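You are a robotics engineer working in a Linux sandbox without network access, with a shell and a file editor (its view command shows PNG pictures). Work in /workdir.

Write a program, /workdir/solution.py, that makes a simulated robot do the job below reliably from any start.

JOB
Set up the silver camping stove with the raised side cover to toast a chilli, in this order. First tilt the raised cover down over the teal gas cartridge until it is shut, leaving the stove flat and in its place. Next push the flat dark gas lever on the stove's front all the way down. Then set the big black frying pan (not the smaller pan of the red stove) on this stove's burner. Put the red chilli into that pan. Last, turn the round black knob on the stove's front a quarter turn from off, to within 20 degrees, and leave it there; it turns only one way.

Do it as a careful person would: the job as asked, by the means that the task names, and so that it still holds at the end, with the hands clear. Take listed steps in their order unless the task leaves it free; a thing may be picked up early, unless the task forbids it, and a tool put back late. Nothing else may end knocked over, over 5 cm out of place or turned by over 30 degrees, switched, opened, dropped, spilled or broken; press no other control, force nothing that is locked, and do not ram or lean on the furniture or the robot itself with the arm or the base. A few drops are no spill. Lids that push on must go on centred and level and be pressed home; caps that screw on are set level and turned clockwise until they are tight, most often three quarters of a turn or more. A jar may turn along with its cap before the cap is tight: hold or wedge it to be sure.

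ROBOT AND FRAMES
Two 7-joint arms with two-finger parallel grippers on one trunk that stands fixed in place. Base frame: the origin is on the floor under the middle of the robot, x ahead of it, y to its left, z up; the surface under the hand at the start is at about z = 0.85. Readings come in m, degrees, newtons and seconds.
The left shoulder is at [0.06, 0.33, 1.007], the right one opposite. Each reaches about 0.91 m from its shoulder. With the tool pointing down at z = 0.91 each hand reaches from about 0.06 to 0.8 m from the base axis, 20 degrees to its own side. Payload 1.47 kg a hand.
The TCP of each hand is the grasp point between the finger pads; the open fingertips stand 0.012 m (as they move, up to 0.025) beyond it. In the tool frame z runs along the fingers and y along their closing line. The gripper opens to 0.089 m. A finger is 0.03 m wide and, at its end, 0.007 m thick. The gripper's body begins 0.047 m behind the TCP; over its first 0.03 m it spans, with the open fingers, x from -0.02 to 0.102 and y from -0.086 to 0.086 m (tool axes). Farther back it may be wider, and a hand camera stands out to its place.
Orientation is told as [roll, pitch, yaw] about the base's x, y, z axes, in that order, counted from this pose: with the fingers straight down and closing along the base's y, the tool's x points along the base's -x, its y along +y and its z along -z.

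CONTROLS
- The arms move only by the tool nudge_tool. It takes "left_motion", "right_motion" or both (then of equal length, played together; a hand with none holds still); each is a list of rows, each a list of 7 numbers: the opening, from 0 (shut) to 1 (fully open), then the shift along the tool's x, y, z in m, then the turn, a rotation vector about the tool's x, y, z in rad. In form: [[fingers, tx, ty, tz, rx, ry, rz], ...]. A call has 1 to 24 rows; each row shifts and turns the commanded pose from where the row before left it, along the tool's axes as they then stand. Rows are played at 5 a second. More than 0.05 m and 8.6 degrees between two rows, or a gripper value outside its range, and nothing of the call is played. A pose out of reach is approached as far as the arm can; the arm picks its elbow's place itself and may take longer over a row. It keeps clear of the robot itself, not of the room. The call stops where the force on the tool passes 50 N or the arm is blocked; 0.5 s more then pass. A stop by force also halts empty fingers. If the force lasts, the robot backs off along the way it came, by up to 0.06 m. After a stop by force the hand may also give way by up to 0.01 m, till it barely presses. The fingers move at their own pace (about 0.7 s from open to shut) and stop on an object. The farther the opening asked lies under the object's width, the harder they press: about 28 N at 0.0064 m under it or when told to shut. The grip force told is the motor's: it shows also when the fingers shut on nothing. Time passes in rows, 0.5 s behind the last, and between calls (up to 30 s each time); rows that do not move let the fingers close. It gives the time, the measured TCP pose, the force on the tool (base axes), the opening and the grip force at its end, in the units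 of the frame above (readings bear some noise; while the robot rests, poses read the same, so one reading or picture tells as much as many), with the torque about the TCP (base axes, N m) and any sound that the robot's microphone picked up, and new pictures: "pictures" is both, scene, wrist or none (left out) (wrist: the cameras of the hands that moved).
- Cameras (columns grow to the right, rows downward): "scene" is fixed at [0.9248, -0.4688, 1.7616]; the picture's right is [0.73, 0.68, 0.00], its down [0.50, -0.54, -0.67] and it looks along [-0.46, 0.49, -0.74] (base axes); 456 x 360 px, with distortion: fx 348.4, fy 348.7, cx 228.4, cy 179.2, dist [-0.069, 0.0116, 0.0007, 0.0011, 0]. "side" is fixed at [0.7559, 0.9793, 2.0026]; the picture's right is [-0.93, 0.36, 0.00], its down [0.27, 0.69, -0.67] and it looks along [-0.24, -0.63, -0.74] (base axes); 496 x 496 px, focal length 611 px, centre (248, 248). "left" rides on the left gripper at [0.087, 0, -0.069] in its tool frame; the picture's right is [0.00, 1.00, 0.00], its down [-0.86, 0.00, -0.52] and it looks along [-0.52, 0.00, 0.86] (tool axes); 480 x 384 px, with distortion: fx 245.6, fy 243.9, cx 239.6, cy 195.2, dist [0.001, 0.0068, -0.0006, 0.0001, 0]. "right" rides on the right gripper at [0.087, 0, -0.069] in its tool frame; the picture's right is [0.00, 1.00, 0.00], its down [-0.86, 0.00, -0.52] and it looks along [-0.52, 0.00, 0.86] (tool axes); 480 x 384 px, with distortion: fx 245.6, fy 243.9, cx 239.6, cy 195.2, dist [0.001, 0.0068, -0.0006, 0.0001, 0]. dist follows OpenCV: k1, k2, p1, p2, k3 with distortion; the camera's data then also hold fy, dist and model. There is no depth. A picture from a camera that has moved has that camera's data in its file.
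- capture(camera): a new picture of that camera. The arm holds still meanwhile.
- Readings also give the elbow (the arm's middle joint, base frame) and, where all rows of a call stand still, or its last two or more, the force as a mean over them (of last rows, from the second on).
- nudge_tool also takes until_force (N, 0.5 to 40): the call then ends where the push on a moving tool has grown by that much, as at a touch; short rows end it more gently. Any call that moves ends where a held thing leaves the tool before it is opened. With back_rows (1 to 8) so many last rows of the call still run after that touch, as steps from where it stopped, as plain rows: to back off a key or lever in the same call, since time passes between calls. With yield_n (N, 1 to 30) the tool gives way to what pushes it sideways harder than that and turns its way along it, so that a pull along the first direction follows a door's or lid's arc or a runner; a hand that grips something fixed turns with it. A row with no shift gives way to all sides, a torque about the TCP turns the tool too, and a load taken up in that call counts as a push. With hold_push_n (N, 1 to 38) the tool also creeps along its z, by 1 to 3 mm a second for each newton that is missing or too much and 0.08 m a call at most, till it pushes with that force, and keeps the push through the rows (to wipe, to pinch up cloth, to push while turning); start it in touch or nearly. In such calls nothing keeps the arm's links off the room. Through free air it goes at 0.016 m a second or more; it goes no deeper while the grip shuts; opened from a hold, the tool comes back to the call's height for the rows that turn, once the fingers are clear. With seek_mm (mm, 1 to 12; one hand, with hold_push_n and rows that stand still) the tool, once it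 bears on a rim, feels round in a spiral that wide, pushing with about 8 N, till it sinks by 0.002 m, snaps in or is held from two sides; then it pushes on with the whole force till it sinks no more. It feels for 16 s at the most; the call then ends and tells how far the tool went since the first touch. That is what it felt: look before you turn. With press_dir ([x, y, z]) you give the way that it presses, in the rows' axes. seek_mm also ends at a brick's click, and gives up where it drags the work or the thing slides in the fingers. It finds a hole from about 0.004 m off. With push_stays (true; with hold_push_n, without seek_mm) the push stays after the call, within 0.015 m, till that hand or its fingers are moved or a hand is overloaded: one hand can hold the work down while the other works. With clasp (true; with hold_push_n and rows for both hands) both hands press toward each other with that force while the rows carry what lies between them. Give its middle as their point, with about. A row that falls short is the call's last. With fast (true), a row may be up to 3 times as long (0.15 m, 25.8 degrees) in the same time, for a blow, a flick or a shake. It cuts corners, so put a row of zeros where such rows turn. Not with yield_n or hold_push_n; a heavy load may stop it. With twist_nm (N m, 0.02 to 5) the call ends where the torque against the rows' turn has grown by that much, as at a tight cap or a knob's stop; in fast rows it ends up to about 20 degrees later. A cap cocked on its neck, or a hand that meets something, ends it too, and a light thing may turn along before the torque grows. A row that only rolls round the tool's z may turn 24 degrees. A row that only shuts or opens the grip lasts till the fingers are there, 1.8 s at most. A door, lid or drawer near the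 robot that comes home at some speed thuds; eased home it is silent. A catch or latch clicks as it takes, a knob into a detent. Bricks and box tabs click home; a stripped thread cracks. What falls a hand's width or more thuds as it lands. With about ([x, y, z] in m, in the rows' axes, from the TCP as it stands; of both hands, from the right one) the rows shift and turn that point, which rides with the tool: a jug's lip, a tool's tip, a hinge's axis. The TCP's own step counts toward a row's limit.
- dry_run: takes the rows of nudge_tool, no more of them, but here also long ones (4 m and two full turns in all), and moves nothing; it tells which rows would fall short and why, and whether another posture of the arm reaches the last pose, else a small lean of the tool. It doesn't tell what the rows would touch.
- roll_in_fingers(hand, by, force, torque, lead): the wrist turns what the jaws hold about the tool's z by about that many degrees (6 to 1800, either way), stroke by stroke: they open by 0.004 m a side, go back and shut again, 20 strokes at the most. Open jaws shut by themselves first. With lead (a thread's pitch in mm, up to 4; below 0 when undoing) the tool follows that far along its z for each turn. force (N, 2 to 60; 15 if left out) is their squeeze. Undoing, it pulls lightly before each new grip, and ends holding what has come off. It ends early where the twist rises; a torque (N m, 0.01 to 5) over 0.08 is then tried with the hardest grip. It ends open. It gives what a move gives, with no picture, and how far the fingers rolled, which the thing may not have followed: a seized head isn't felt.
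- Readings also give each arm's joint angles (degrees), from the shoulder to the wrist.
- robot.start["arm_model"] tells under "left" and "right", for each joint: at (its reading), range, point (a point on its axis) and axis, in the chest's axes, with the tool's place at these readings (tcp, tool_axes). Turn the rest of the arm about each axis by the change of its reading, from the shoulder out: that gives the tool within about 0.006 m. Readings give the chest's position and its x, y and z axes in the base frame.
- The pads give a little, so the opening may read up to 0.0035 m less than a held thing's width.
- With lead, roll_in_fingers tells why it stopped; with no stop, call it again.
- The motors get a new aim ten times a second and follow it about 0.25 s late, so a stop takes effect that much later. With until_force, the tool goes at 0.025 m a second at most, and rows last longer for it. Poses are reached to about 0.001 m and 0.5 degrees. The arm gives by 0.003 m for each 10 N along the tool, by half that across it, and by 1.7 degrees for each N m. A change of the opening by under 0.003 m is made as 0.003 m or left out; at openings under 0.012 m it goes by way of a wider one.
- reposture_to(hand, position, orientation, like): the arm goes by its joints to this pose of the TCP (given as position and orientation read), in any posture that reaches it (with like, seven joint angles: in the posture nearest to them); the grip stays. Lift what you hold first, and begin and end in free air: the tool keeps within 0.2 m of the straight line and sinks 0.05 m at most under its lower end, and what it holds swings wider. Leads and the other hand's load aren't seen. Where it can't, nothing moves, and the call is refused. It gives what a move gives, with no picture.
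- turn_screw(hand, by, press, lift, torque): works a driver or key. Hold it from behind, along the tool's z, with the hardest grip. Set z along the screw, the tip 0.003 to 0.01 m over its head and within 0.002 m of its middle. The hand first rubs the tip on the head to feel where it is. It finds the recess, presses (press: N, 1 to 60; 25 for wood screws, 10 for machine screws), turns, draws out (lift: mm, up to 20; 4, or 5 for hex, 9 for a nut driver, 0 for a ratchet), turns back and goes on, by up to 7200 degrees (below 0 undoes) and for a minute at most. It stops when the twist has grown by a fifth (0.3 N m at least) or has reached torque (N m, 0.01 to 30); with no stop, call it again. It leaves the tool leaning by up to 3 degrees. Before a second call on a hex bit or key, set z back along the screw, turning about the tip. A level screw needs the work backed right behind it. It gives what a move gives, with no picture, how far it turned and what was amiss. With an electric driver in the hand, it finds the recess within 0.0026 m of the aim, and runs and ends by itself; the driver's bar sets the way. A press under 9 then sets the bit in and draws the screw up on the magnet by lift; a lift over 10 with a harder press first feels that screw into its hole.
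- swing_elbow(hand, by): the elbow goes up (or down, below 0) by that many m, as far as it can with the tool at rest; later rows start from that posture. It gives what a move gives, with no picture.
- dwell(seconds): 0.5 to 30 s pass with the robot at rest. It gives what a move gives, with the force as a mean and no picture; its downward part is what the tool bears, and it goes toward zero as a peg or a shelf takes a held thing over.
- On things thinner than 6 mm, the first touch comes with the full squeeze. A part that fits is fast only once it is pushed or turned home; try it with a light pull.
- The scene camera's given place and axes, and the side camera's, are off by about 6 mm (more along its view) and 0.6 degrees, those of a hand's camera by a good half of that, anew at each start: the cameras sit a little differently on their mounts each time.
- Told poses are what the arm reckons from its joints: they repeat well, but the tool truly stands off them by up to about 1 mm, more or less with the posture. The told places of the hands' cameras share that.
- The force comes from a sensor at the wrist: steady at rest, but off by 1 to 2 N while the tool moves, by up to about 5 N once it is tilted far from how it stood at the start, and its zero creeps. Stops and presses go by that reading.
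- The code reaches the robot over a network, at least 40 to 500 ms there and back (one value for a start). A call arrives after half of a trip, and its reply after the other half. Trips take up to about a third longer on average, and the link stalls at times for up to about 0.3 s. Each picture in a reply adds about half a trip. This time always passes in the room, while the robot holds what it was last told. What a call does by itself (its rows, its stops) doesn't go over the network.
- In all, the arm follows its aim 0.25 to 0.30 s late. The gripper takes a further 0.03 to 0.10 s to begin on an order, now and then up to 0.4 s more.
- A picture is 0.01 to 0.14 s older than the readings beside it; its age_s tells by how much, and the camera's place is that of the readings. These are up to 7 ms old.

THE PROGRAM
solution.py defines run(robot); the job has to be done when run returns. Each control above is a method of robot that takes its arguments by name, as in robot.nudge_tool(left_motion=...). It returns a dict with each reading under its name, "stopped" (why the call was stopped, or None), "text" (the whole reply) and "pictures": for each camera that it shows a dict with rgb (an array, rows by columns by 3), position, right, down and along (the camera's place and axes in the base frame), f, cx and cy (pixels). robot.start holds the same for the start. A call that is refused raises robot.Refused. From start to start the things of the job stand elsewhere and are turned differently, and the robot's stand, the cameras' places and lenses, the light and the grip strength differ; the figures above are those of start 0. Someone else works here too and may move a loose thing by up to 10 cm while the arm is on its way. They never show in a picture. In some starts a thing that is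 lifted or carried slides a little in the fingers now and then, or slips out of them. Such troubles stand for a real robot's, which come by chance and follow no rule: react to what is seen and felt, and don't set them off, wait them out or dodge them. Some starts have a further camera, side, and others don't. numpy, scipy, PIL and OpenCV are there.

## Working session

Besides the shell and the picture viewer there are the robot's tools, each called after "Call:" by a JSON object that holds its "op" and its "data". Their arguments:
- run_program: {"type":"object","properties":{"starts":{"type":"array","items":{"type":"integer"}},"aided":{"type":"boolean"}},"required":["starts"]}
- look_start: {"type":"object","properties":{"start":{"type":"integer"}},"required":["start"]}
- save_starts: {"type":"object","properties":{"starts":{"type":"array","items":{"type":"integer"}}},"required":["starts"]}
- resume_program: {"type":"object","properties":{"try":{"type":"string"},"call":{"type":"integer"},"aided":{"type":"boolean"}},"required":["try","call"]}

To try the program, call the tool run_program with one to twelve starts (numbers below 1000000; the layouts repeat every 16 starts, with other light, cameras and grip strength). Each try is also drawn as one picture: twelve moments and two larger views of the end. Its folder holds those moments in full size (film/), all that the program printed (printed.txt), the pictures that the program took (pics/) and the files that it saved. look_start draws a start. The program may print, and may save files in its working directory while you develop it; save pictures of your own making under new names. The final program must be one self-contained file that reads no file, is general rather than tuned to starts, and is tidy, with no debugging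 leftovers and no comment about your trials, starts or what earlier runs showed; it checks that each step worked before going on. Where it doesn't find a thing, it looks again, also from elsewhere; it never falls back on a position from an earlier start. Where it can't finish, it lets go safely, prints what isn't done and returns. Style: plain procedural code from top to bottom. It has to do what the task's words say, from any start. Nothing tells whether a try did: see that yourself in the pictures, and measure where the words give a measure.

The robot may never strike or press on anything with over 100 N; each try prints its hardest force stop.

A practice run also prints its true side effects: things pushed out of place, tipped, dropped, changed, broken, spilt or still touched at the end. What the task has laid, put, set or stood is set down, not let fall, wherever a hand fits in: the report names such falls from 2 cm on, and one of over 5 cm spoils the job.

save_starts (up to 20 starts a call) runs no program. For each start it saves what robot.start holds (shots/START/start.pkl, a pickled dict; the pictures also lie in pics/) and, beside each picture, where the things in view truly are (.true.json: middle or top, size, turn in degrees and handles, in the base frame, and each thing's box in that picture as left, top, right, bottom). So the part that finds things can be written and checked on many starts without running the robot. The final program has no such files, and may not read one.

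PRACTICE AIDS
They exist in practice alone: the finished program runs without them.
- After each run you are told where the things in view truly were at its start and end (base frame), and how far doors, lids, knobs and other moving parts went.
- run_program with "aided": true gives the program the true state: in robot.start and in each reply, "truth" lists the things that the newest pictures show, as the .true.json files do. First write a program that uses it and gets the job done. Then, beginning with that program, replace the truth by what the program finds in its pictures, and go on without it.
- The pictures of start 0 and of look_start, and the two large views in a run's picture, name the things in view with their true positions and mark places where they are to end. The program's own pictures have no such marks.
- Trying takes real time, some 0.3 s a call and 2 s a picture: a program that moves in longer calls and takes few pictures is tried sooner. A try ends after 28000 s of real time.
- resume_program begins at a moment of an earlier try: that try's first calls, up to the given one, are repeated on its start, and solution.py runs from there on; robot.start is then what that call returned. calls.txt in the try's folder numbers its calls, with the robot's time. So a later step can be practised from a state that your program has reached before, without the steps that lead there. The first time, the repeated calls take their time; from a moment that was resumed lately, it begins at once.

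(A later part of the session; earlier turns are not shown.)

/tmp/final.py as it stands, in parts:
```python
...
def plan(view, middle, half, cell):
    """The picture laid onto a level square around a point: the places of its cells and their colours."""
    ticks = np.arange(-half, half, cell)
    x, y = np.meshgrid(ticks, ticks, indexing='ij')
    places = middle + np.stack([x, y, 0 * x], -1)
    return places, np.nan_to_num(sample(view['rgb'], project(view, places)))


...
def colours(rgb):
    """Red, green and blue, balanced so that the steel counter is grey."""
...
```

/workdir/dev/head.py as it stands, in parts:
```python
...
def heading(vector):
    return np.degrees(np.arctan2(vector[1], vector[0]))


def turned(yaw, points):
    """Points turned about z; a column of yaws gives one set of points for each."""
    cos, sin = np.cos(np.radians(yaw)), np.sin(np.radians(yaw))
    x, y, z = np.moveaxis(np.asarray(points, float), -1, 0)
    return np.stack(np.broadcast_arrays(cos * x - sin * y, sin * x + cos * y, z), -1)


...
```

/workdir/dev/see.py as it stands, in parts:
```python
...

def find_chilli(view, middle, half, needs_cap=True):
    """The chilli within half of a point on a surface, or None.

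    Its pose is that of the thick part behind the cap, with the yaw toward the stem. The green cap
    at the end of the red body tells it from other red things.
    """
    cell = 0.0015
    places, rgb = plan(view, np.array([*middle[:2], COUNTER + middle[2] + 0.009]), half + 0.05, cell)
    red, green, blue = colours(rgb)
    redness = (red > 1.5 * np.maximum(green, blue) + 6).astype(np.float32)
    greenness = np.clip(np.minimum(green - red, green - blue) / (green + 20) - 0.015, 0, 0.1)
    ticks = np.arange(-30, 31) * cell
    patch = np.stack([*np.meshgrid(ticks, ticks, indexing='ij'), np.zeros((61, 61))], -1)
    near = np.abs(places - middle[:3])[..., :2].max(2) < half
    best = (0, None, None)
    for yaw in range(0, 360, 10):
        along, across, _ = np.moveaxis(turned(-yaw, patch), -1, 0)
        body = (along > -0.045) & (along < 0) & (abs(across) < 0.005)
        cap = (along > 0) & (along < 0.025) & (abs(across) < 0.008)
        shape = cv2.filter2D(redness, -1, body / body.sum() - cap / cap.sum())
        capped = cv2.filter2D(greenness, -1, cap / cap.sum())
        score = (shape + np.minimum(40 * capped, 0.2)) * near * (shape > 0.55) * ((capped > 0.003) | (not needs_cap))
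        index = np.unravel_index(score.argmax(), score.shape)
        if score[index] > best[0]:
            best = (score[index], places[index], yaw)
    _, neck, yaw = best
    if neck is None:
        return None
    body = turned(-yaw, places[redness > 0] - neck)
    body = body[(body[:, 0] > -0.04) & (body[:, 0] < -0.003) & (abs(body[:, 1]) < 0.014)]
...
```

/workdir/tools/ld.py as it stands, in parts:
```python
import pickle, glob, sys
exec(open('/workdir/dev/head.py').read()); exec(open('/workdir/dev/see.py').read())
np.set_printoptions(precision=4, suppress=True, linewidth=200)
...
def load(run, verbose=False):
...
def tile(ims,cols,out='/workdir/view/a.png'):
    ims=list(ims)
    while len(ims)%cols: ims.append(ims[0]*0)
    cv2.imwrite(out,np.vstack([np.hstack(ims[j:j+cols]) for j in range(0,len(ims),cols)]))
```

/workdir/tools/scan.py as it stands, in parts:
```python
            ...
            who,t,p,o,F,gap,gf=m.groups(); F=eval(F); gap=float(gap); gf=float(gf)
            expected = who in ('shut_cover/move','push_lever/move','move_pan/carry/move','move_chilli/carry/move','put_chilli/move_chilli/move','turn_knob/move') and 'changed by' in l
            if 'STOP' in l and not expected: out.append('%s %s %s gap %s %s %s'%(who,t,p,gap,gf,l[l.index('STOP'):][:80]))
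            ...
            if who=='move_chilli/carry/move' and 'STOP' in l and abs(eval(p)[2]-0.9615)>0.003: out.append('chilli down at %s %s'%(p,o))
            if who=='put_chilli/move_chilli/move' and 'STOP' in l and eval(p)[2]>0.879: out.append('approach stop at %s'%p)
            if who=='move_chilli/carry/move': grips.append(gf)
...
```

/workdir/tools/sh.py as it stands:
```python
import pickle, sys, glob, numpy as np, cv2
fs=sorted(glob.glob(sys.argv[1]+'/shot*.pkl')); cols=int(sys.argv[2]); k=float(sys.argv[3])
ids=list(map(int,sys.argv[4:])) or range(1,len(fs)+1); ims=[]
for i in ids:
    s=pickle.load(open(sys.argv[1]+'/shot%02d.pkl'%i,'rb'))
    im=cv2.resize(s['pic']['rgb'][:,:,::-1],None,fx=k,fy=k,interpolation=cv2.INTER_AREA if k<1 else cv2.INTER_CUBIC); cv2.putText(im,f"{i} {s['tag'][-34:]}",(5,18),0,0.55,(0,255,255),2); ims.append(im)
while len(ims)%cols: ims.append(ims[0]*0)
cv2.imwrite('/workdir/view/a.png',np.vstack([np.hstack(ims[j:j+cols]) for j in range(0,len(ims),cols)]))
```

Call:
{"op": "run_program", "data": {"starts": [71,1,2,7,12], "aided": true}}

```text
start 71: the program ran to its end; ended at 165 s after 113 calls; force stops 0; side effects: none; picture: runs/024_start71/film.png
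truly, at the start (base frame, m): silver stove cartridge cover middle [0.492, -0.266, 0.96], turned to 70.1 degrees (shut 0.0, open 110.0); silver stove gas lever middle [0.351, -0.14, 0.898], slid to 0.0 (shut 0.0, open 0.022); frying pan middle [0.435, 0.25, 0.884], turned 180.0 degrees; silver stove ring top [0.503, -0.058, 0.931], turned 178.0 degrees; chilli middle [0.733, 0.462, 0.86], turned -83.0 degrees; silver stove knob middle [0.351, -0.207, 0.885], turned to 0.0 degrees (shut 0.0, open 140.0); silver stove middle [0.501, -0.093, 0.894], turned 178.0 degrees; silver stove gas valve middle [0.395, -0.209, 0.895], slid to 0.0 (shut 0.0, open 0.011); gas cartridge middle [0.497, -0.213, 0.902], turned -12.0 degrees; silver stove cartridge clamp middle [0.602, -0.217, 0.908], slid to 0.0 (shut 0.0, open 0.012); garlic clove middle [0.669, 0.102, 0.856], turned -130.0 degrees; pot lid middle [0.758, 0.056, 0.958], turned 180.0 degrees
truly, at the end (base frame, m): silver stove cartridge cover middle [0.494, -0.214, 0.934], turned to -0.0 degrees (shut 0.0, open 110.0); silver stove gas lever middle [0.351, -0.14, 0.876], slid to 0.022 (shut 0.0, open 0.022); frying pan middle [0.416, -0.057, 0.965], turned -179.0 degrees; silver stove ring top [0.503, -0.058, 0.931], turned 178.0 degrees; chilli middle [0.505, -0.053, 0.942], turned -135.0 degrees; silver stove knob middle [0.351, -0.207, 0.885], turned to 0.0 degrees (shut 0.0, open 140.0); silver stove middle [0.501, -0.093, 0.894], turned 178.0 degrees; gas cartridge middle [0.497, -0.213, 0.902], turned 39.0 degrees; silver stove cartridge clamp middle [0.59, -0.217, 0.908], slid to 0.0122 (shut 0.0, open 0.012); lemongrass stalk middle [0.519, -0.479, 0.858], turned 167.0 degrees; wooden spoon middle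 [0.38, 0.5, 0.858], turned -85.0 degrees; lemongrass stalk middle [0.529, -0.514, 0.857], turned 172.0 degrees
truly, parts that move: silver stove cartridge cover turns from 0 (shut) to 110 (open) degrees: 70.1 at the start, -0 to 70.1 on the way, -0 at the end; silver stove gas lever slides from 0 (shut) to 22 (open) mm: 0 at the start, 0 to 22 on the way, 22 at the end; silver stove knob turns from 0 (shut) to 140 (open) degrees: 0 at the start, 0 to 0 on the way, 0 at the end; silver stove gas valve slides from 0 (shut) to 11 (open) mm: 0 at the start, 0 to 11 on the way, 11 at the end; silver stove cartridge clamp slides from 0 (shut) to 12 (open) mm: 0 at the start, 0 to 12.2 on the way, 12.2 at the end
target None
Not done: turn the knob a quarter turn.

start 1: the program ran to its end; ended at 259 s after 146 calls; force stops 0; side effects: none; picture: runs/024_start1/film.png
truly, at the start (base frame, m): silver stove cartridge cover middle [0.562, -0.266, 0.96], turned to 70.0 degrees (shut 0.0, open 110.0); silver stove gas lever middle [0.417, -0.146, 0.898], slid to 0.0 (shut 0.0, open 0.022); frying pan middle [0.485, 0.25, 0.884], turned 180.0 degrees; silver stove ring top [0.565, -0.058, 0.931], turned 180.0 degrees; chilli middle [0.759, 0.435, 0.86], turned -148.0 degrees; silver stove knob middle [0.42, -0.213, 0.885], turned to 0.0 degrees (shut 0.0, open 140.0); silver stove middle [0.565, -0.093, 0.894], turned 180.0 degrees; silver stove gas valve middle [0.463, -0.213, 0.895], slid to 0.0 (shut 0.0, open 0.011); gas cartridge middle [0.565, -0.213, 0.902], turned 7.0 degrees
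truly, at the end (base frame, m): silver stove cartridge cover middle [0.562, -0.215, 0.934], turned to -0.0 degrees (shut 0.0, open 110.0); silver stove gas lever middle [0.417, -0.146, 0.876], slid to 0.022 (shut 0.0, open 0.022); frying pan middle [0.48, -0.061, 0.965], turned -176.0 degrees; silver stove ring top [0.565, -0.058, 0.931], turned 180.0 degrees; chilli middle [0.553, -0.049, 0.942], turned 110.0 degrees; silver stove knob middle [0.42, -0.213, 0.885], turned to 0.0 degrees (shut 0.0, open 140.0); silver stove middle [0.565, -0.093, 0.894], turned 180.0 degrees; silver stove gas valve middle [0.474, -0.213, 0.895], slid to 0.011 (shut 0.0, open 0.011); gas cartridge middle [0.566, -0.213, 0.902], turned 53.0 degrees; wooden spoon middle [0.43, 0.5, 0.858], turned -85.0 degrees; silver stove cartridge clamp middle [0.658, -0.213, 0.908], slid to 0.0122 (shut 0.0, open 0.012); lemongrass stalk middle [0.569, -0.479, 0.858], turned 167.0 degrees
truly, parts that move: silver stove cartridge cover turns from 0 (shut) to 110 (open) degrees: 70 at the start, -0 to 70 on the way, -0 at the end; silver stove gas lever slides from 0 (shut) to 22 (open) mm: 0 at the start, 0 to 22 on the way, 22 at the end; silver stove knob turns from 0 (shut) to 140 (open) degrees: 0 at the start, 0 to 0 on the way, 0 at the end; silver stove gas valve slides from 0 (shut) to 11 (open) mm: 0 at the start, 0 to 11 on the way, 11 at the end; silver stove cartridge clamp slides from 0 (shut) to 12 (open) mm: 0 at the start, 0 to 12.2 on the way, 12.2 at the end
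target (0.66, 0.555, 180)
placing with lean 0
Not done: turn the knob a quarter turn.

start 2: the program ran to its end; ended at 238 s after 187 calls; force stops 0; side effects: none; picture: runs/024_start2/film.png
truly, at the start (base frame, m): silver stove cartridge cover middle [0.477, -0.219, 0.96], turned to 70.1 degrees (shut 0.0, open 110.0); silver stove gas lever middle [0.323, -0.11, 0.898], slid to 0.0 (shut 0.0, open 0.022); frying pan middle [0.485, 0.3, 0.884], turned 180.0 degrees; silver stove ring top [0.464, -0.011, 0.931], turned -176.0 degrees; chilli middle [0.783, 0.348, 0.86], turned -16.0 degrees; silver stove knob middle [0.331, -0.176, 0.885], turned to 0.0 degrees (shut 0.0, open 140.0); silver stove middle [0.467, -0.046, 0.894], turned -176.0 degrees; silver stove gas valve middle [0.374, -0.173, 0.895], slid to 0.0 (shut 0.0, open 0.011); gas cartridge middle [0.476, -0.166, 0.902], turned -5.0 degrees; silver stove cartridge clamp middle [0.581, -0.158, 0.908], slid to 0.0 (shut 0.0, open 0.012)
truly, at the end (base frame, m): silver stove cartridge cover middle [0.473, -0.168, 0.934], turned to -0.0 degrees (shut 0.0, open 110.0); silver stove gas lever middle [0.323, -0.11, 0.876], slid to 0.022 (shut 0.0, open 0.022); frying pan middle [0.38, -0.022, 0.965], turned -171.0 degrees; silver stove ring top [0.464, -0.011, 0.931], turned -176.0 degrees; chilli middle [0.466, -0.004, 0.942], turned -116.0 degrees; silver stove knob middle [0.331, -0.176, 0.885], turned to 0.0 degrees (shut 0.0, open 140.0); silver stove middle [0.467, -0.046, 0.894], turned -176.0 degrees; silver stove gas valve middle [0.385, -0.172, 0.895], slid to 0.011 (shut 0.0, open 0.011); gas cartridge middle [0.476, -0.166, 0.902], turned 48.0 degrees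; silver stove cartridge clamp middle [0.569, -0.159, 0.908], slid to 0.0122 (shut 0.0, open 0.012); lemongrass stalk middle [0.569, -0.429, 0.858], turned 167.0 degrees; lemongrass stalk middle [0.579, -0.464, 0.857], turned 172.0 degrees; wooden spoon middle [0.43, 0.55, 0.858], turned -85.0 degrees
truly, parts that move: silver stove cartridge cover turns from 0 (shut) to 110 (open) degrees: 70.1 at the start, -0 to 70.1 on the way, -0 at the end; silver stove gas lever slides from 0 (shut) to 22 (open) mm: 0 at the start, 0 to 22 on the way, 22 at the end; silver stove knob turns from 0 (shut) to 140 (open) degrees: 0 at the start, 0 to 0 on the way, 0 at the end; silver stove gas valve slides from 0 (shut) to 11 (open) mm: 0 at the start, 0 to 11 on the way, 11 at the end; silver stove cartridge clamp slides from 0 (shut) to 12 (open) mm: 0 at the start, 0 to 12.2 on the way, 12.2 at the end
target (0.835, 0.41, -70)
placing with lean 15
Not done: turn the knob a quarter turn.

start 7: the program ran to its end; ended at 217 s after 158 calls; force stops 0; side effects: none; picture: runs/024_start7/film.png
truly, at the start (base frame, m): silver stove cartridge cover middle [0.492, -0.266, 0.96], turned to 70.1 degrees (shut 0.0, open 110.0); silver stove gas lever middle [0.351, -0.14, 0.898], slid to 0.0 (shut 0.0, open 0.022); frying pan middle [0.435, 0.25, 0.884], turned 180.0 degrees; silver stove ring top [0.503, -0.058, 0.931], turned 178.0 degrees; chilli middle [0.733, 0.462, 0.86], turned -83.0 degrees; silver stove knob middle [0.351, -0.207, 0.885], turned to 0.0 degrees (shut 0.0, open 140.0); silver stove middle [0.501, -0.093, 0.894], turned 178.0 degrees; chopping block middle [0.538, -0.705, 0.87], turned 180.0 degrees; lemongrass stalk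 middle [0.529, -0.514, 0.857], turned 172.0 degrees; lemongrass stalk middle [0.519, -0.479, 0.858], turned 167.0 degrees
truly, at the end (base frame, m): silver stove cartridge cover middle [0.494, -0.214, 0.934], turned to -0.0 degrees (shut 0.0, open 110.0); silver stove gas lever middle [0.351, -0.14, 0.876], slid to 0.022 (shut 0.0, open 0.022); frying pan middle [0.417, -0.059, 0.965], turned -179.0 degrees; silver stove ring top [0.503, -0.058, 0.931], turned 178.0 degrees; chilli middle [0.497, -0.057, 0.942], turned -125.0 degrees; silver stove knob middle [0.351, -0.207, 0.885], turned to 0.0 degrees (shut 0.0, open 140.0); silver stove middle [0.501, -0.093, 0.894], turned 178.0 degrees; silver stove gas valve middle [0.406, -0.209, 0.895], slid to 0.011 (shut 0.0, open 0.011); gas cartridge middle [0.497, -0.213, 0.902], turned 46.0 degrees; silver stove cartridge clamp middle [0.59, -0.217, 0.908], slid to 0.0122 (shut 0.0, open 0.012); lemongrass stalk middle [0.519, -0.479, 0.858], turned 167.0 degrees; wooden spoon middle [0.38, 0.5, 0.858], turned -85.0 degrees; lemongrass stalk middle [0.529, -0.514, 0.857], turned 172.0 degrees
truly, parts that move: silver stove cartridge cover turns from 0 (shut) to 110 (open) degrees: 70.1 at the start, -0 to 70.1 on the way, -0 at the end; silver stove gas lever slides from 0 (shut) to 22 (open) mm: 0 at the start, 0 to 22 on the way, 22 at the end; silver stove knob turns from 0 (shut) to 140 (open) degrees: 0 at the start, 0 to 0 on the way, 0 at the end; silver stove gas valve slides from 0 (shut) to 11 (open) mm: 0 at the start, 0 to 11 on the way, 11 at the end; silver stove cartridge clamp slides from 0 (shut) to 12 (open) mm: 0 at the start, 0 to 12.2 on the way, 12.2 at the end
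target (0.79, 0.37, -80)
placing with lean 6
Not done: turn the knob a quarter turn.

start 12: the program ran to its end; ended at 231 s after 166 calls; force stops 0; side effects: none; picture: runs/024_start12/film.png
truly, at the start (base frame, m): silver stove cartridge cover middle [0.562, -0.316, 0.96], turned to 70.0 degrees (shut 0.0, open 110.0); silver stove gas lever middle [0.417, -0.196, 0.898], slid to 0.0 (shut 0.0, open 0.022); frying pan middle [0.485, 0.2, 0.884], turned 180.0 degrees; silver stove ring top [0.565, -0.108, 0.931], turned 180.0 degrees; chilli middle [0.72, 0.454, 0.86], turned -148.0 degrees; silver stove knob middle [0.42, -0.263, 0.885], turned to 0.0 degrees (shut 0.0, open 140.0); silver stove middle [0.565, -0.143, 0.894], turned 180.0 degrees; silver stove gas valve middle [0.463, -0.263, 0.895], slid to 0.0 (shut 0.0, open 0.011); gas cartridge middle [0.565, -0.263, 0.902], turned 7.0 degrees
truly, at the end (base frame, m): silver stove cartridge cover middle [0.562, -0.265, 0.934], turned to -0.0 degrees (shut 0.0, open 110.0); silver stove gas lever middle [0.417, -0.196, 0.876], slid to 0.022 (shut 0.0, open 0.022); frying pan middle [0.478, -0.115, 0.965], turned -176.0 degrees; silver stove ring top [0.565, -0.108, 0.931], turned 180.0 degrees; chilli middle [0.558, -0.105, 0.942], turned -139.0 degrees; silver stove knob middle [0.42, -0.263, 0.885], turned to 0.0 degrees (shut 0.0, open 140.0); silver stove middle [0.565, -0.143, 0.894], turned 180.0 degrees; silver stove gas valve middle [0.474, -0.263, 0.895], slid to 0.011 (shut 0.0, open 0.011); gas cartridge middle [0.566, -0.263, 0.902], turned 47.0 degrees; wooden spoon middle [0.43, 0.45, 0.858], turned -85.0 degrees; silver stove cartridge clamp middle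 [0.658, -0.263, 0.908], slid to 0.0122 (shut 0.0, open 0.012); tongs middle [0.534, 0.493, 0.865], turned -95.0 degrees
truly, parts that move: silver stove cartridge cover turns from 0 (shut) to 110 (open) degrees: 70 at the start, -0 to 70 on the way, -0 at the end; silver stove gas lever slides from 0 (shut) to 22 (open) mm: 0 at the start, 0 to 22 on the way, 22 at the end; silver stove knob turns from 0 (shut) to 140 (open) degrees: 0 at the start, 0 to 0 on the way, 0 at the end; silver stove gas valve slides from 0 (shut) to 11 (open) mm: 0 at the start, 0 to 11 on the way, 11 at the end; silver stove cartridge clamp slides from 0 (shut) to 12 (open) mm: 0 at the start, 0 to 12.2 on the way, 12.2 at the end
target (0.587, 0.44, -90)
placing with lean 0
Not done: turn the knob a quarter turn.
```

```bash
cd /workdir; for s in 71 1 2 7 12; do echo "== $s"; grep -h 'straddle/move.*STOP\|= straddle\|= grip_gently\|= find_chilli \[' runs/024_start$s/log.txt | sed 's/STOP.*//; s/move_chilli\/straddle\/move/  touch/; s/ F .* gap/ gap/; s/q7.*//' | cut -c1-110; done
```

```text
== 71
  = find_chilli [ 0.7358 0.4385 0. 265.2224]
  = find_chilli [ 0.7363 0.439 0. 271.8943]
  = find_chilli [ 0.737 0.4425 0. 266.9863]
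g/straddle/move 115.0 [0.738, 0.4388, 0.8737] [0.1, -0.1, 85.2] gap 0.0356 0.1 
  = straddle 0.4
  = grip_gently 0.1182432432432433
  = find_chilli [ 0.4892 -0.0663 0.085 217.4872]
== 1
  = find_chilli [ 0.7413 0.4247 0. 207.566 ]
  = find_chilli [ 0.7359 0.4242 0. 209.4815]
  = find_chilli [ 0.7361 0.4243 0. 209.0604]
g/straddle/move 134.9 [0.736, 0.4244, 0.8745] [0.0, 0.0, -152.5] gap 0.0357 0.0 
  = straddle 0.4
  = grip_gently 0.13400900900900908
  = find_chilli [ 0.6657 0.5515 0. 172.5232]
  = find_chilli [ 0.6673 0.5524 0. 174.2859]
  = find_chilli [ 0.6691 0.5523 0. 172.6426]
g/straddle/move 194.9 [0.6675, 0.5524, 0.8922] [0.2, 0.1, -7.7] gap 0.0357 0.2 
g/straddle/move 200.0 [0.6675, 0.5521, 0.8856] [-0.2, -0.1, -7.1] gap 0.0237 0.1 
g/straddle/move 206.3 [0.679, 0.5517, 0.8752] [0.2, 0.1, -7.6] gap 0.0207 0.2 
  = straddle 0.23
  = grip_gently 0.13270270270270274
  = find_chilli [ 0.546 -0.0287 0.085 117.3437]
== 2
  = find_chilli [ 0.8073 0.3407 0. 339.3217]
  = find_chilli [ 0.8069 0.3424 0. 341.0622]
  = find_chilli [ 0.8111 0.3399 0. 340.0099]
g/straddle/move 129.4 [0.803, 0.3412, 0.8783] [4.2, -11.0, -21.1] gap 0.0357 0.1 
  = straddle 0.4
  = grip_gently 0.1655405405405406
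  = find_chilli [ 0.8343 0.4115 0. 281.2557]
  = find_chilli [ 0.832 0.412 0. 288.931]
  = find_chilli [ 0.8328 0.4141 0. 287.2038]
g/straddle/move 188.0 [0.8274, 0.4111, 0.8809] [-18.0, 1.5, 100.8] gap 0.0352 0.1 
  = straddle 0.4
  = grip_gently 0.1182432432432433
  = find_chilli [ 0.4571 -0.0224 0.085 234.987 ]
== 7
  = find_chilli [ 0.7359 0.44 0. 265.8002]
  = find_chilli [ 0.7358 0.4435 0. 273.0348]
  = find_chilli [ 0.7359 0.4455 0. 268.5115]
g/straddle/move 117.5 [0.7369, 0.4437, 0.8745] [0.0, -0.1, 85.8] gap 0.0355 0.1 
  = straddle 0.4
  = grip_gently 0.1261261261261262
  = find_chilli [ 0.7885 0.365 0. 271.3247]
  = find_chilli [ 0.7879 0.37 0. 270.0214]
  = find_chilli [ 0.7883 0.3705 0. 270.6847]
g/straddle/move 170.1 [0.7855, 0.369, 0.882] [-9.6, -0.2, 91.7] gap 0.0352 0.0 
  = straddle 0.4
  = grip_gently 0.1261261261261262
  = find_chilli [ 0.4847 -0.0749 0.085 226.0075]
== 12
  = find_chilli [ 0.7053 0.4453 0. 208.713 ]
  = find_chilli [ 0.7037 0.4433 0. 209.7919]
  = find_chilli [ 0.7047 0.4435 0. 209.8422]
g/straddle/move 109.5 [0.7045, 0.443, 0.8747] [0.1, 0.0, 28.6] gap 0.0356 0.0 
  = straddle 0.4
  = grip_gently 0.15765765765765774
  = find_chilli [ 0.5931 0.44 0. 265.1621]
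  = find_chilli [ 0.5955 0.4372 0. 263.3576]
  = find_chilli [ 0.5932 0.4411 0. 265.991 ]
  = find_chilli [ 0.596 0.4397 0. 264.8982]
  = find_chilli [ 0.593 0.44 0. 265.5372]
  = find_chilli [ 0.5964 0.4405 0. 264.9525]
  = find_chilli [ 0.5971 0.4425 0. 266.9421]
g/straddle/move 188.1 [0.5934, 0.4398, 0.8797] [-11.8, -3.4, 85.8] gap 0.0353 0.0 
  = straddle 0.4
  = grip_gently 0.1261261261261262
  = find_chilli [ 0.543 -0.1202 0.085 213.8311]
```

```bash
cd /workdir && grep -A9 'find_chilli \[ 0.5931' runs/024_start12/log.txt | cut -c1-200; n=$(grep -B1 'find_chilli \[ 0.5955' runs/024_start12/log.txt | head -1 | awk '{print $2}'); python3 tools/sh.py runs/024_start12 2 1 $((n-1)) $n
```

```text
  = find_chilli [ 0.5931 0.44 0. 265.1621]
put_chilli/move_chilli/move 147.0 [0.5949, 0.4401, 0.9493] [-0.3, -0.1, 85.3] F [0.4, 0.1, -0.4] gap 0.0356 0.1 q7 -111.4  
  shot 19 move_chilli/seen_again
  = find_chilli [ 0.5955 0.4372 0. 263.3576]
put_chilli/move_chilli/move 149.5 [0.5956, 0.4375, 0.909] [0.1, 0.1, 85.3] F [0.2, 0.3, -0.4] gap 0.0356 0.2 q7 -112.9  
  shot 20 move_chilli/seen_again
  = find_chilli None
move_chilli/draw_back/move 151.2 [0.5956, 0.4383, 0.9495] [0.1, 0.1, 85.3] F [0.4, 0.2, -0.7] gap 0.0356 0.0 q7 -111.9  
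put_chilli/go_home/move 152.8 [0.5948, 0.4369, 1.129] [0.1, 0.1, 85.3] F [0.6, 0.1, -1.1] gap 0.0356 0.0 q7 -110.8  
put_chilli/go_home/move 156.0 [0.4197, 0.2707, 1.2199] [-0.1, 0.0, 15.1] F [0.6, 0.4, -0.4] gap 0.0884 0.2 q7 -152.9  
```

View /workdir/view/a.png

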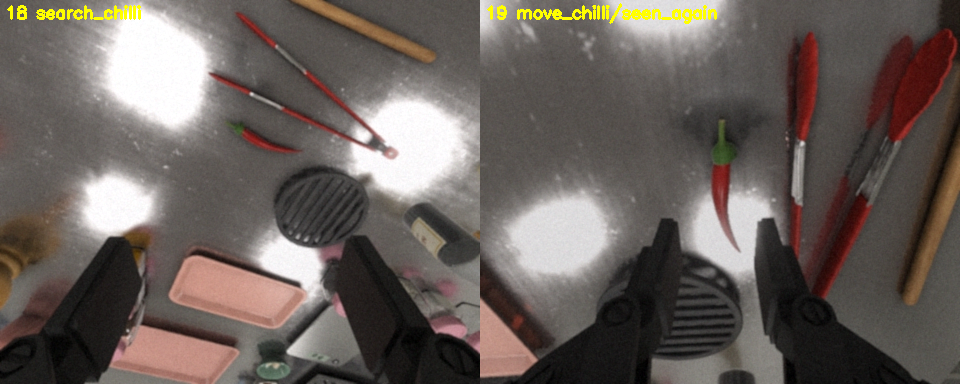

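```bash
cd /workdir && cat > dev/v20.py <<'EOF'
exec(open('tools/ld.py').read())
S=load('runs/024_start12')
ims=[]
for i in (19,20,23):
    v=S[i-1]['view']; print(S[i-1]['tag'])
    places,rgb=plan(v,np.array([0.5955,0.4372,0.859]),0.08,0.0015)
    r,g,b=colours(rgb); red=(r>1.5*np.maximum(g,b)+6)
    ims+=[cv2.resize(v['rgb'][:,48:432,::-1],(321,321)),cv2.resize(rgb[:,:,::-1].astype(np.uint8),(321,321),interpolation=0),cv2.resize(np.dstack([red*255]*3).astype(np.uint8),(321,321),interpolation=0)]
tile(ims,3)
EOF
python3 dev/v20.py
```

```text
move_chilli/seen_again
move_chilli/seen_again
move_chilli/seen_again
```

View /workdir/view/a.png

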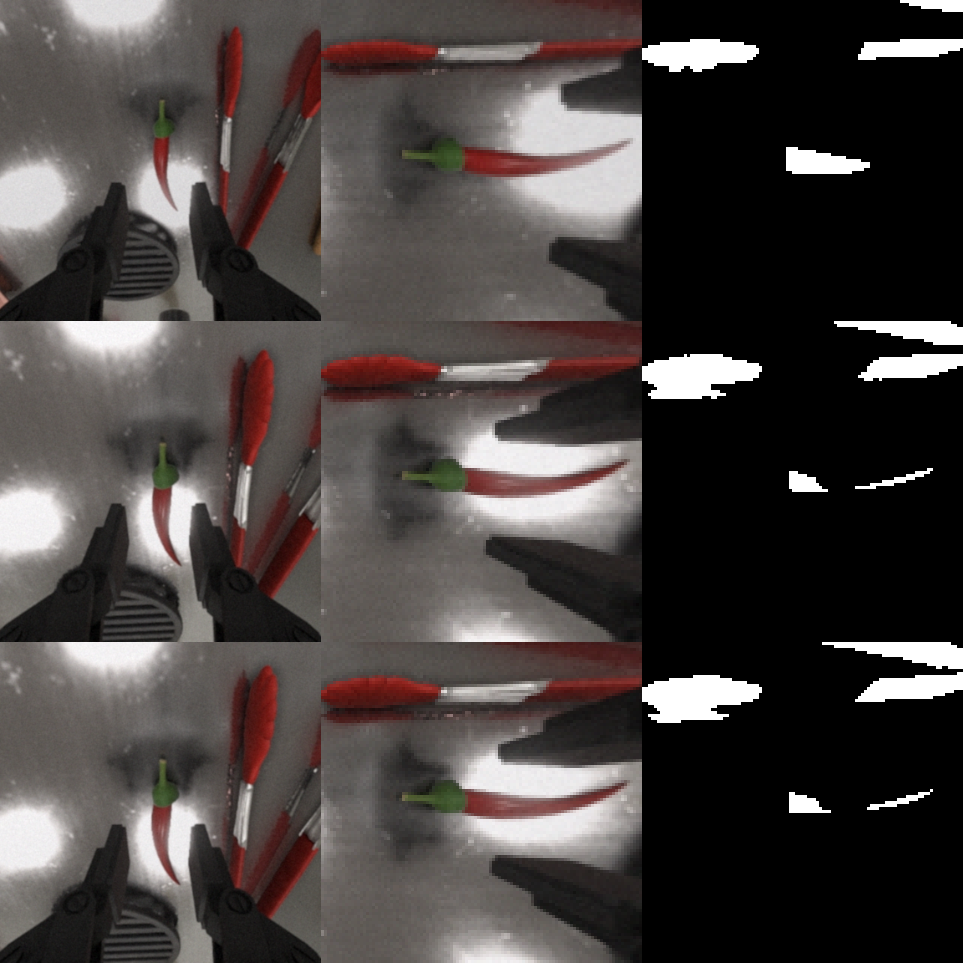

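```bash
cd /workdir && cat > dev/c1.py <<'EOF'
exec(open('tools/ld.py').read())
def cols(run,i,mid):
    s=pickle.load(open(run+'/shot%02d.pkl'%i,'rb')); v=dict(s['pic'],position=s['pic']['position']+s['pose'][1]@s['mount'])
    places,rgb=plan(v,np.array(mid),0.08,0.0015); return np.dstack(colours(rgb)),places
c,p=cols('runs/024_start12',20,[0.5955,0.4372,0.859])
for j in range(48,100,6):
    i=(c[:,j,0]-c[:,j,1:].max(1))[40:65].argmax()+40
    print(j,[c[k,j].round().astype(int).tolist() for k in (i-2,i,i+2)])
for run,i,mid in (('runs/023_start71',19,[0.77,0.485,0.859]),('runs/023_start71',26,[0.77,0.485,0.859]),('runs/023_start57',16,[0.8,0.47,0.859]),('runs/023_start54',16,[0.83,0.46,0.859]),('runs/023_start63',16,[0.76,0.46,0.859])):
    c,p=cols(run,i,mid); c=c.reshape(-1,3); d=c[:,0]-c[:,1:].max(1)
    pink=c[(d>20)&(c[:,0]<1.5*c[:,1:].max(1)+6)]; red=c[c[:,0]>1.5*c[:,1:].max(1)+6]
    print(run,i,len(pink),np.percentile(pink,[10,50,90],axis=0).round().tolist(),'hue',np.percentile((pink[:,1]-pink[:,2])/(pink[:,0]-pink[:,2]),[5,50,95]).round(2),'| red',np.median(red,0).round(),np.percentile((red[:,1]-red[:,2])/(red[:,0]-red[:,2]),[5,50,95]).round(2))
EOF
python3 dev/c1.py
```

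```text
48 [[89, 72, 55], [92, 62, 54], [146, 135, 137]]
54 [[120, 71, 72], [119, 58, 59], [113, 54, 54]]
60 [[133, 89, 90], [122, 74, 74], [157, 132, 136]]
66 [[130, 98, 99], [122, 80, 81], [132, 99, 102]]
72 [[129, 95, 96], [127, 79, 80], [154, 127, 130]]
78 [[130, 107, 110], [124, 74, 75], [154, 121, 124]]
84 [[114, 91, 93], [112, 61, 60], [164, 138, 143]]
90 [[125, 111, 114], [101, 50, 49], [153, 122, 125]]
96 [[135, 126, 128], [101, 61, 60], [159, 141, 143]]
runs/023_start71 19 2467 [[195.0, 149.0, 139.0], [219.0, 177.0, 168.0], [226.0, 189.0, 183.0]] hue [0.09 0.15 0.17] | red [131.  48.  46.] [0.   0.02 0.03]
runs/023_start71 26 2214 [[111.0, 85.0, 79.0], [186.0, 145.0, 135.0], [201.0, 157.0, 147.0]] hue [-0.47  0.18  0.52] | red [93. 37. 36.] [-0.01  0.02  0.05]
runs/023_start57 16 170 [[114.0, 79.0, 78.0], [168.0, 115.0, 118.0], [186.0, 150.0, 155.0]] hue [-0.23 -0.06  0.  ] | red [154.  61.  59.] [-0.03  0.01  0.03]
runs/023_start54 16 2069 [[97.0, 72.0, 33.0], [198.0, 157.0, 150.0], [206.0, 167.0, 161.0]] hue [0.05 0.15 0.62] | red [117.  42.  40.] [-0.    0.02  0.07]
runs/023_start63 16 1619 [[105.0, 79.0, 57.0], [208.0, 164.0, 154.0], [216.0, 173.0, 164.0]] hue [-0.07  0.18  0.6 ] | red [139.  54.  52.] [-0.02  0.01  0.04]
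```

```bash
cd /workdir && cp dev/see.py dev/see2.py && python3 - <<'EOF'
s=open('dev/see.py').read()
a="    redness = (red > 1.5 * np.maximum(green, blue) + 6).astype(np.float32)\n"
assert a in s
s=s.replace(a,"""    excess = red - np.maximum(green, blue)
    pale_in_glare = (excess > 28) & (abs(green - blue) < 0.1 * excess)
    redness = ((excess > red / 3 + 4) | pale_in_glare).astype(np.float32)
""")
open('dev/see.py','w').write(s)
EOF
cat > dev/c2.py <<'EOF'
import re, multiprocessing as mp
exec(open('tools/ld.py').read())
cv2.setNumThreads(1)
OLD={}; exec(open('dev/head.py').read()+open('dev/see2.py').read(),OLD)
def job(run):
    out=[]; last=None
    for f in sorted(glob.glob(run+'/shot*.pkl')):
        s=pickle.load(open(f,'rb')); v=dict(s['pic'],position=s['pic']['position']+s['pose'][1]@s['mount'])
        if 'search_chilli' in s['tag']:
            a=(v,np.array([*(v['position']+turned(heading(-s['pose'][1][:,0]),0.2*X))[:2],0]),0.28); k={}
        elif ('move_chilli' in s['tag'] or 'seen_again' in s['tag']) and last is not None and s['pose'][0][2]<0.97:
            a=(v,last,0.03); k=dict(needs_cap=False)
        else: continue
        o=OLD['find_chilli'](*a,**k); n=find_chilli(*a,**k)
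        if n is not None: last=n
        out.append((f[5:-4],bool(k),o,n))
    return out
with mp.Pool(4) as p: R=sum(p.map(job,sorted(glob.glob('runs/01[4-6]_*')+glob.glob('runs/02[0134]_*'))),[])
D=[]
for f,close,o,n in R:
    if (o is None)!=(n is None): print(f,close,o,n)
    elif o is not None:
        d=turned(-o[3],n[:3]-o[:3])*1000; dy=(n[3]-o[3]+180)%360-180; D.append([*d[:2],dy])
        if abs(d[1])>1.5 or abs(d[0])>4 or abs(dy)>6: print(f,close,d[:2].round(1),round(dy,1))
print(len(R),np.std(D,0))
EOF
time python3 dev/c2.py
```

```text
015_start23/shot21 False None [  0.8916  -0.0267   0.     343.7976]
020_start39/shot17 True [-0.   0.1] 6.1
021_start7/shot17 True [ 0.  -0.1] 6.1
023_start63/shot17 True [-15.    0.7] -3.7
023_start71/shot21 False [-0.7 -2. ] -5.9
024_start12/shot20 True None [  0.5967   0.4425   0.     265.7272]
024_start12/shot23 True None [  0.5968   0.4422   0.     266.1973]
024_start71/shot17 True [ 0.  -0.1] 6.7
216 [1.1872 0.2923 1.4227]
real	2m23.790s
user	4m29.732s
sys	0m3.728s
```

```bash
cd /workdir && python3 - <<'EOF'
s=open('dev/see.py').read()
def rep(a,b):
    global s
    assert s.count(a)==1,a
    s=s.replace(a,b)
rep("def find_chilli(view, middle, half, needs_cap=True):","def find_chilli(view, middle, half, known=False):")
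rep("""    at the end of the red body tells it from other red things.
""","""    at the end of the red body tells it from other red things. Where it is known to lie, the cap
    needn't show, and the red may be pale from the glare of a lamp.
""")
rep("    pale_in_glare = (excess > 28) & (abs(green - blue) < 0.1 * excess)\n    redness = ((excess > red / 3 + 4) | pale_in_glare)","    pale = known & (excess > 28) & (abs(green - blue) < 0.1 * excess)\n    redness = ((excess > red / 3 + 4) | pale)")
rep("((capped > 0.003) | (not needs_cap))","(known | (capped > 0.003))")
open('dev/see.py','w').write(s)
s=open('dev/steps.py').read()
rep("needs_cap=False","known=True")
open('dev/steps.py','w').write(s)
EOF
grep 'find_chilli \[' runs/023_start63/log.txt | head -3; cat > dev/c3.py <<'EOF'
exec(open('tools/ld.py').read())
S=load('runs/023_start63')
c=find_chilli(S[14]['view'],np.array([0.7,0.45,0]),0.28); print(c)
for i in (15,16): print(find_chilli(S[i]['view'],c,0.03,known=True))
EOF
python3 dev/c3.py
```

```text
  = find_chilli [ 0.7176 0.4185 0. 275.7043]
  = find_chilli [ 0.7185 0.4207 0. 282.074 ]
  = find_chilli [ 0.719 0.4172 0. 289.2634]
[  0.7177   0.4181   0.     276.5989]
[  0.7186   0.4203   0.     281.2014]
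[  0.7182   0.4215   0.     282.265 ]
```

```bash
cd /workdir && sed -i "s/if who=='put_chilli\/move_chilli\/move' and 'STOP' in l and eval(p)\[2\]>0.879/if 'straddle' in who and 'STOP' in l and eval(p)[2]>0.881/; s/'put_chilli\/move_chilli\/move','turn_knob\/move')/'g\/straddle\/move','turn_knob\/move')/" tools/scan.py && cat dev/head.py dev/see.py dev/steps.py dev/tail.py > solution.py
```

```text
(no output)
```

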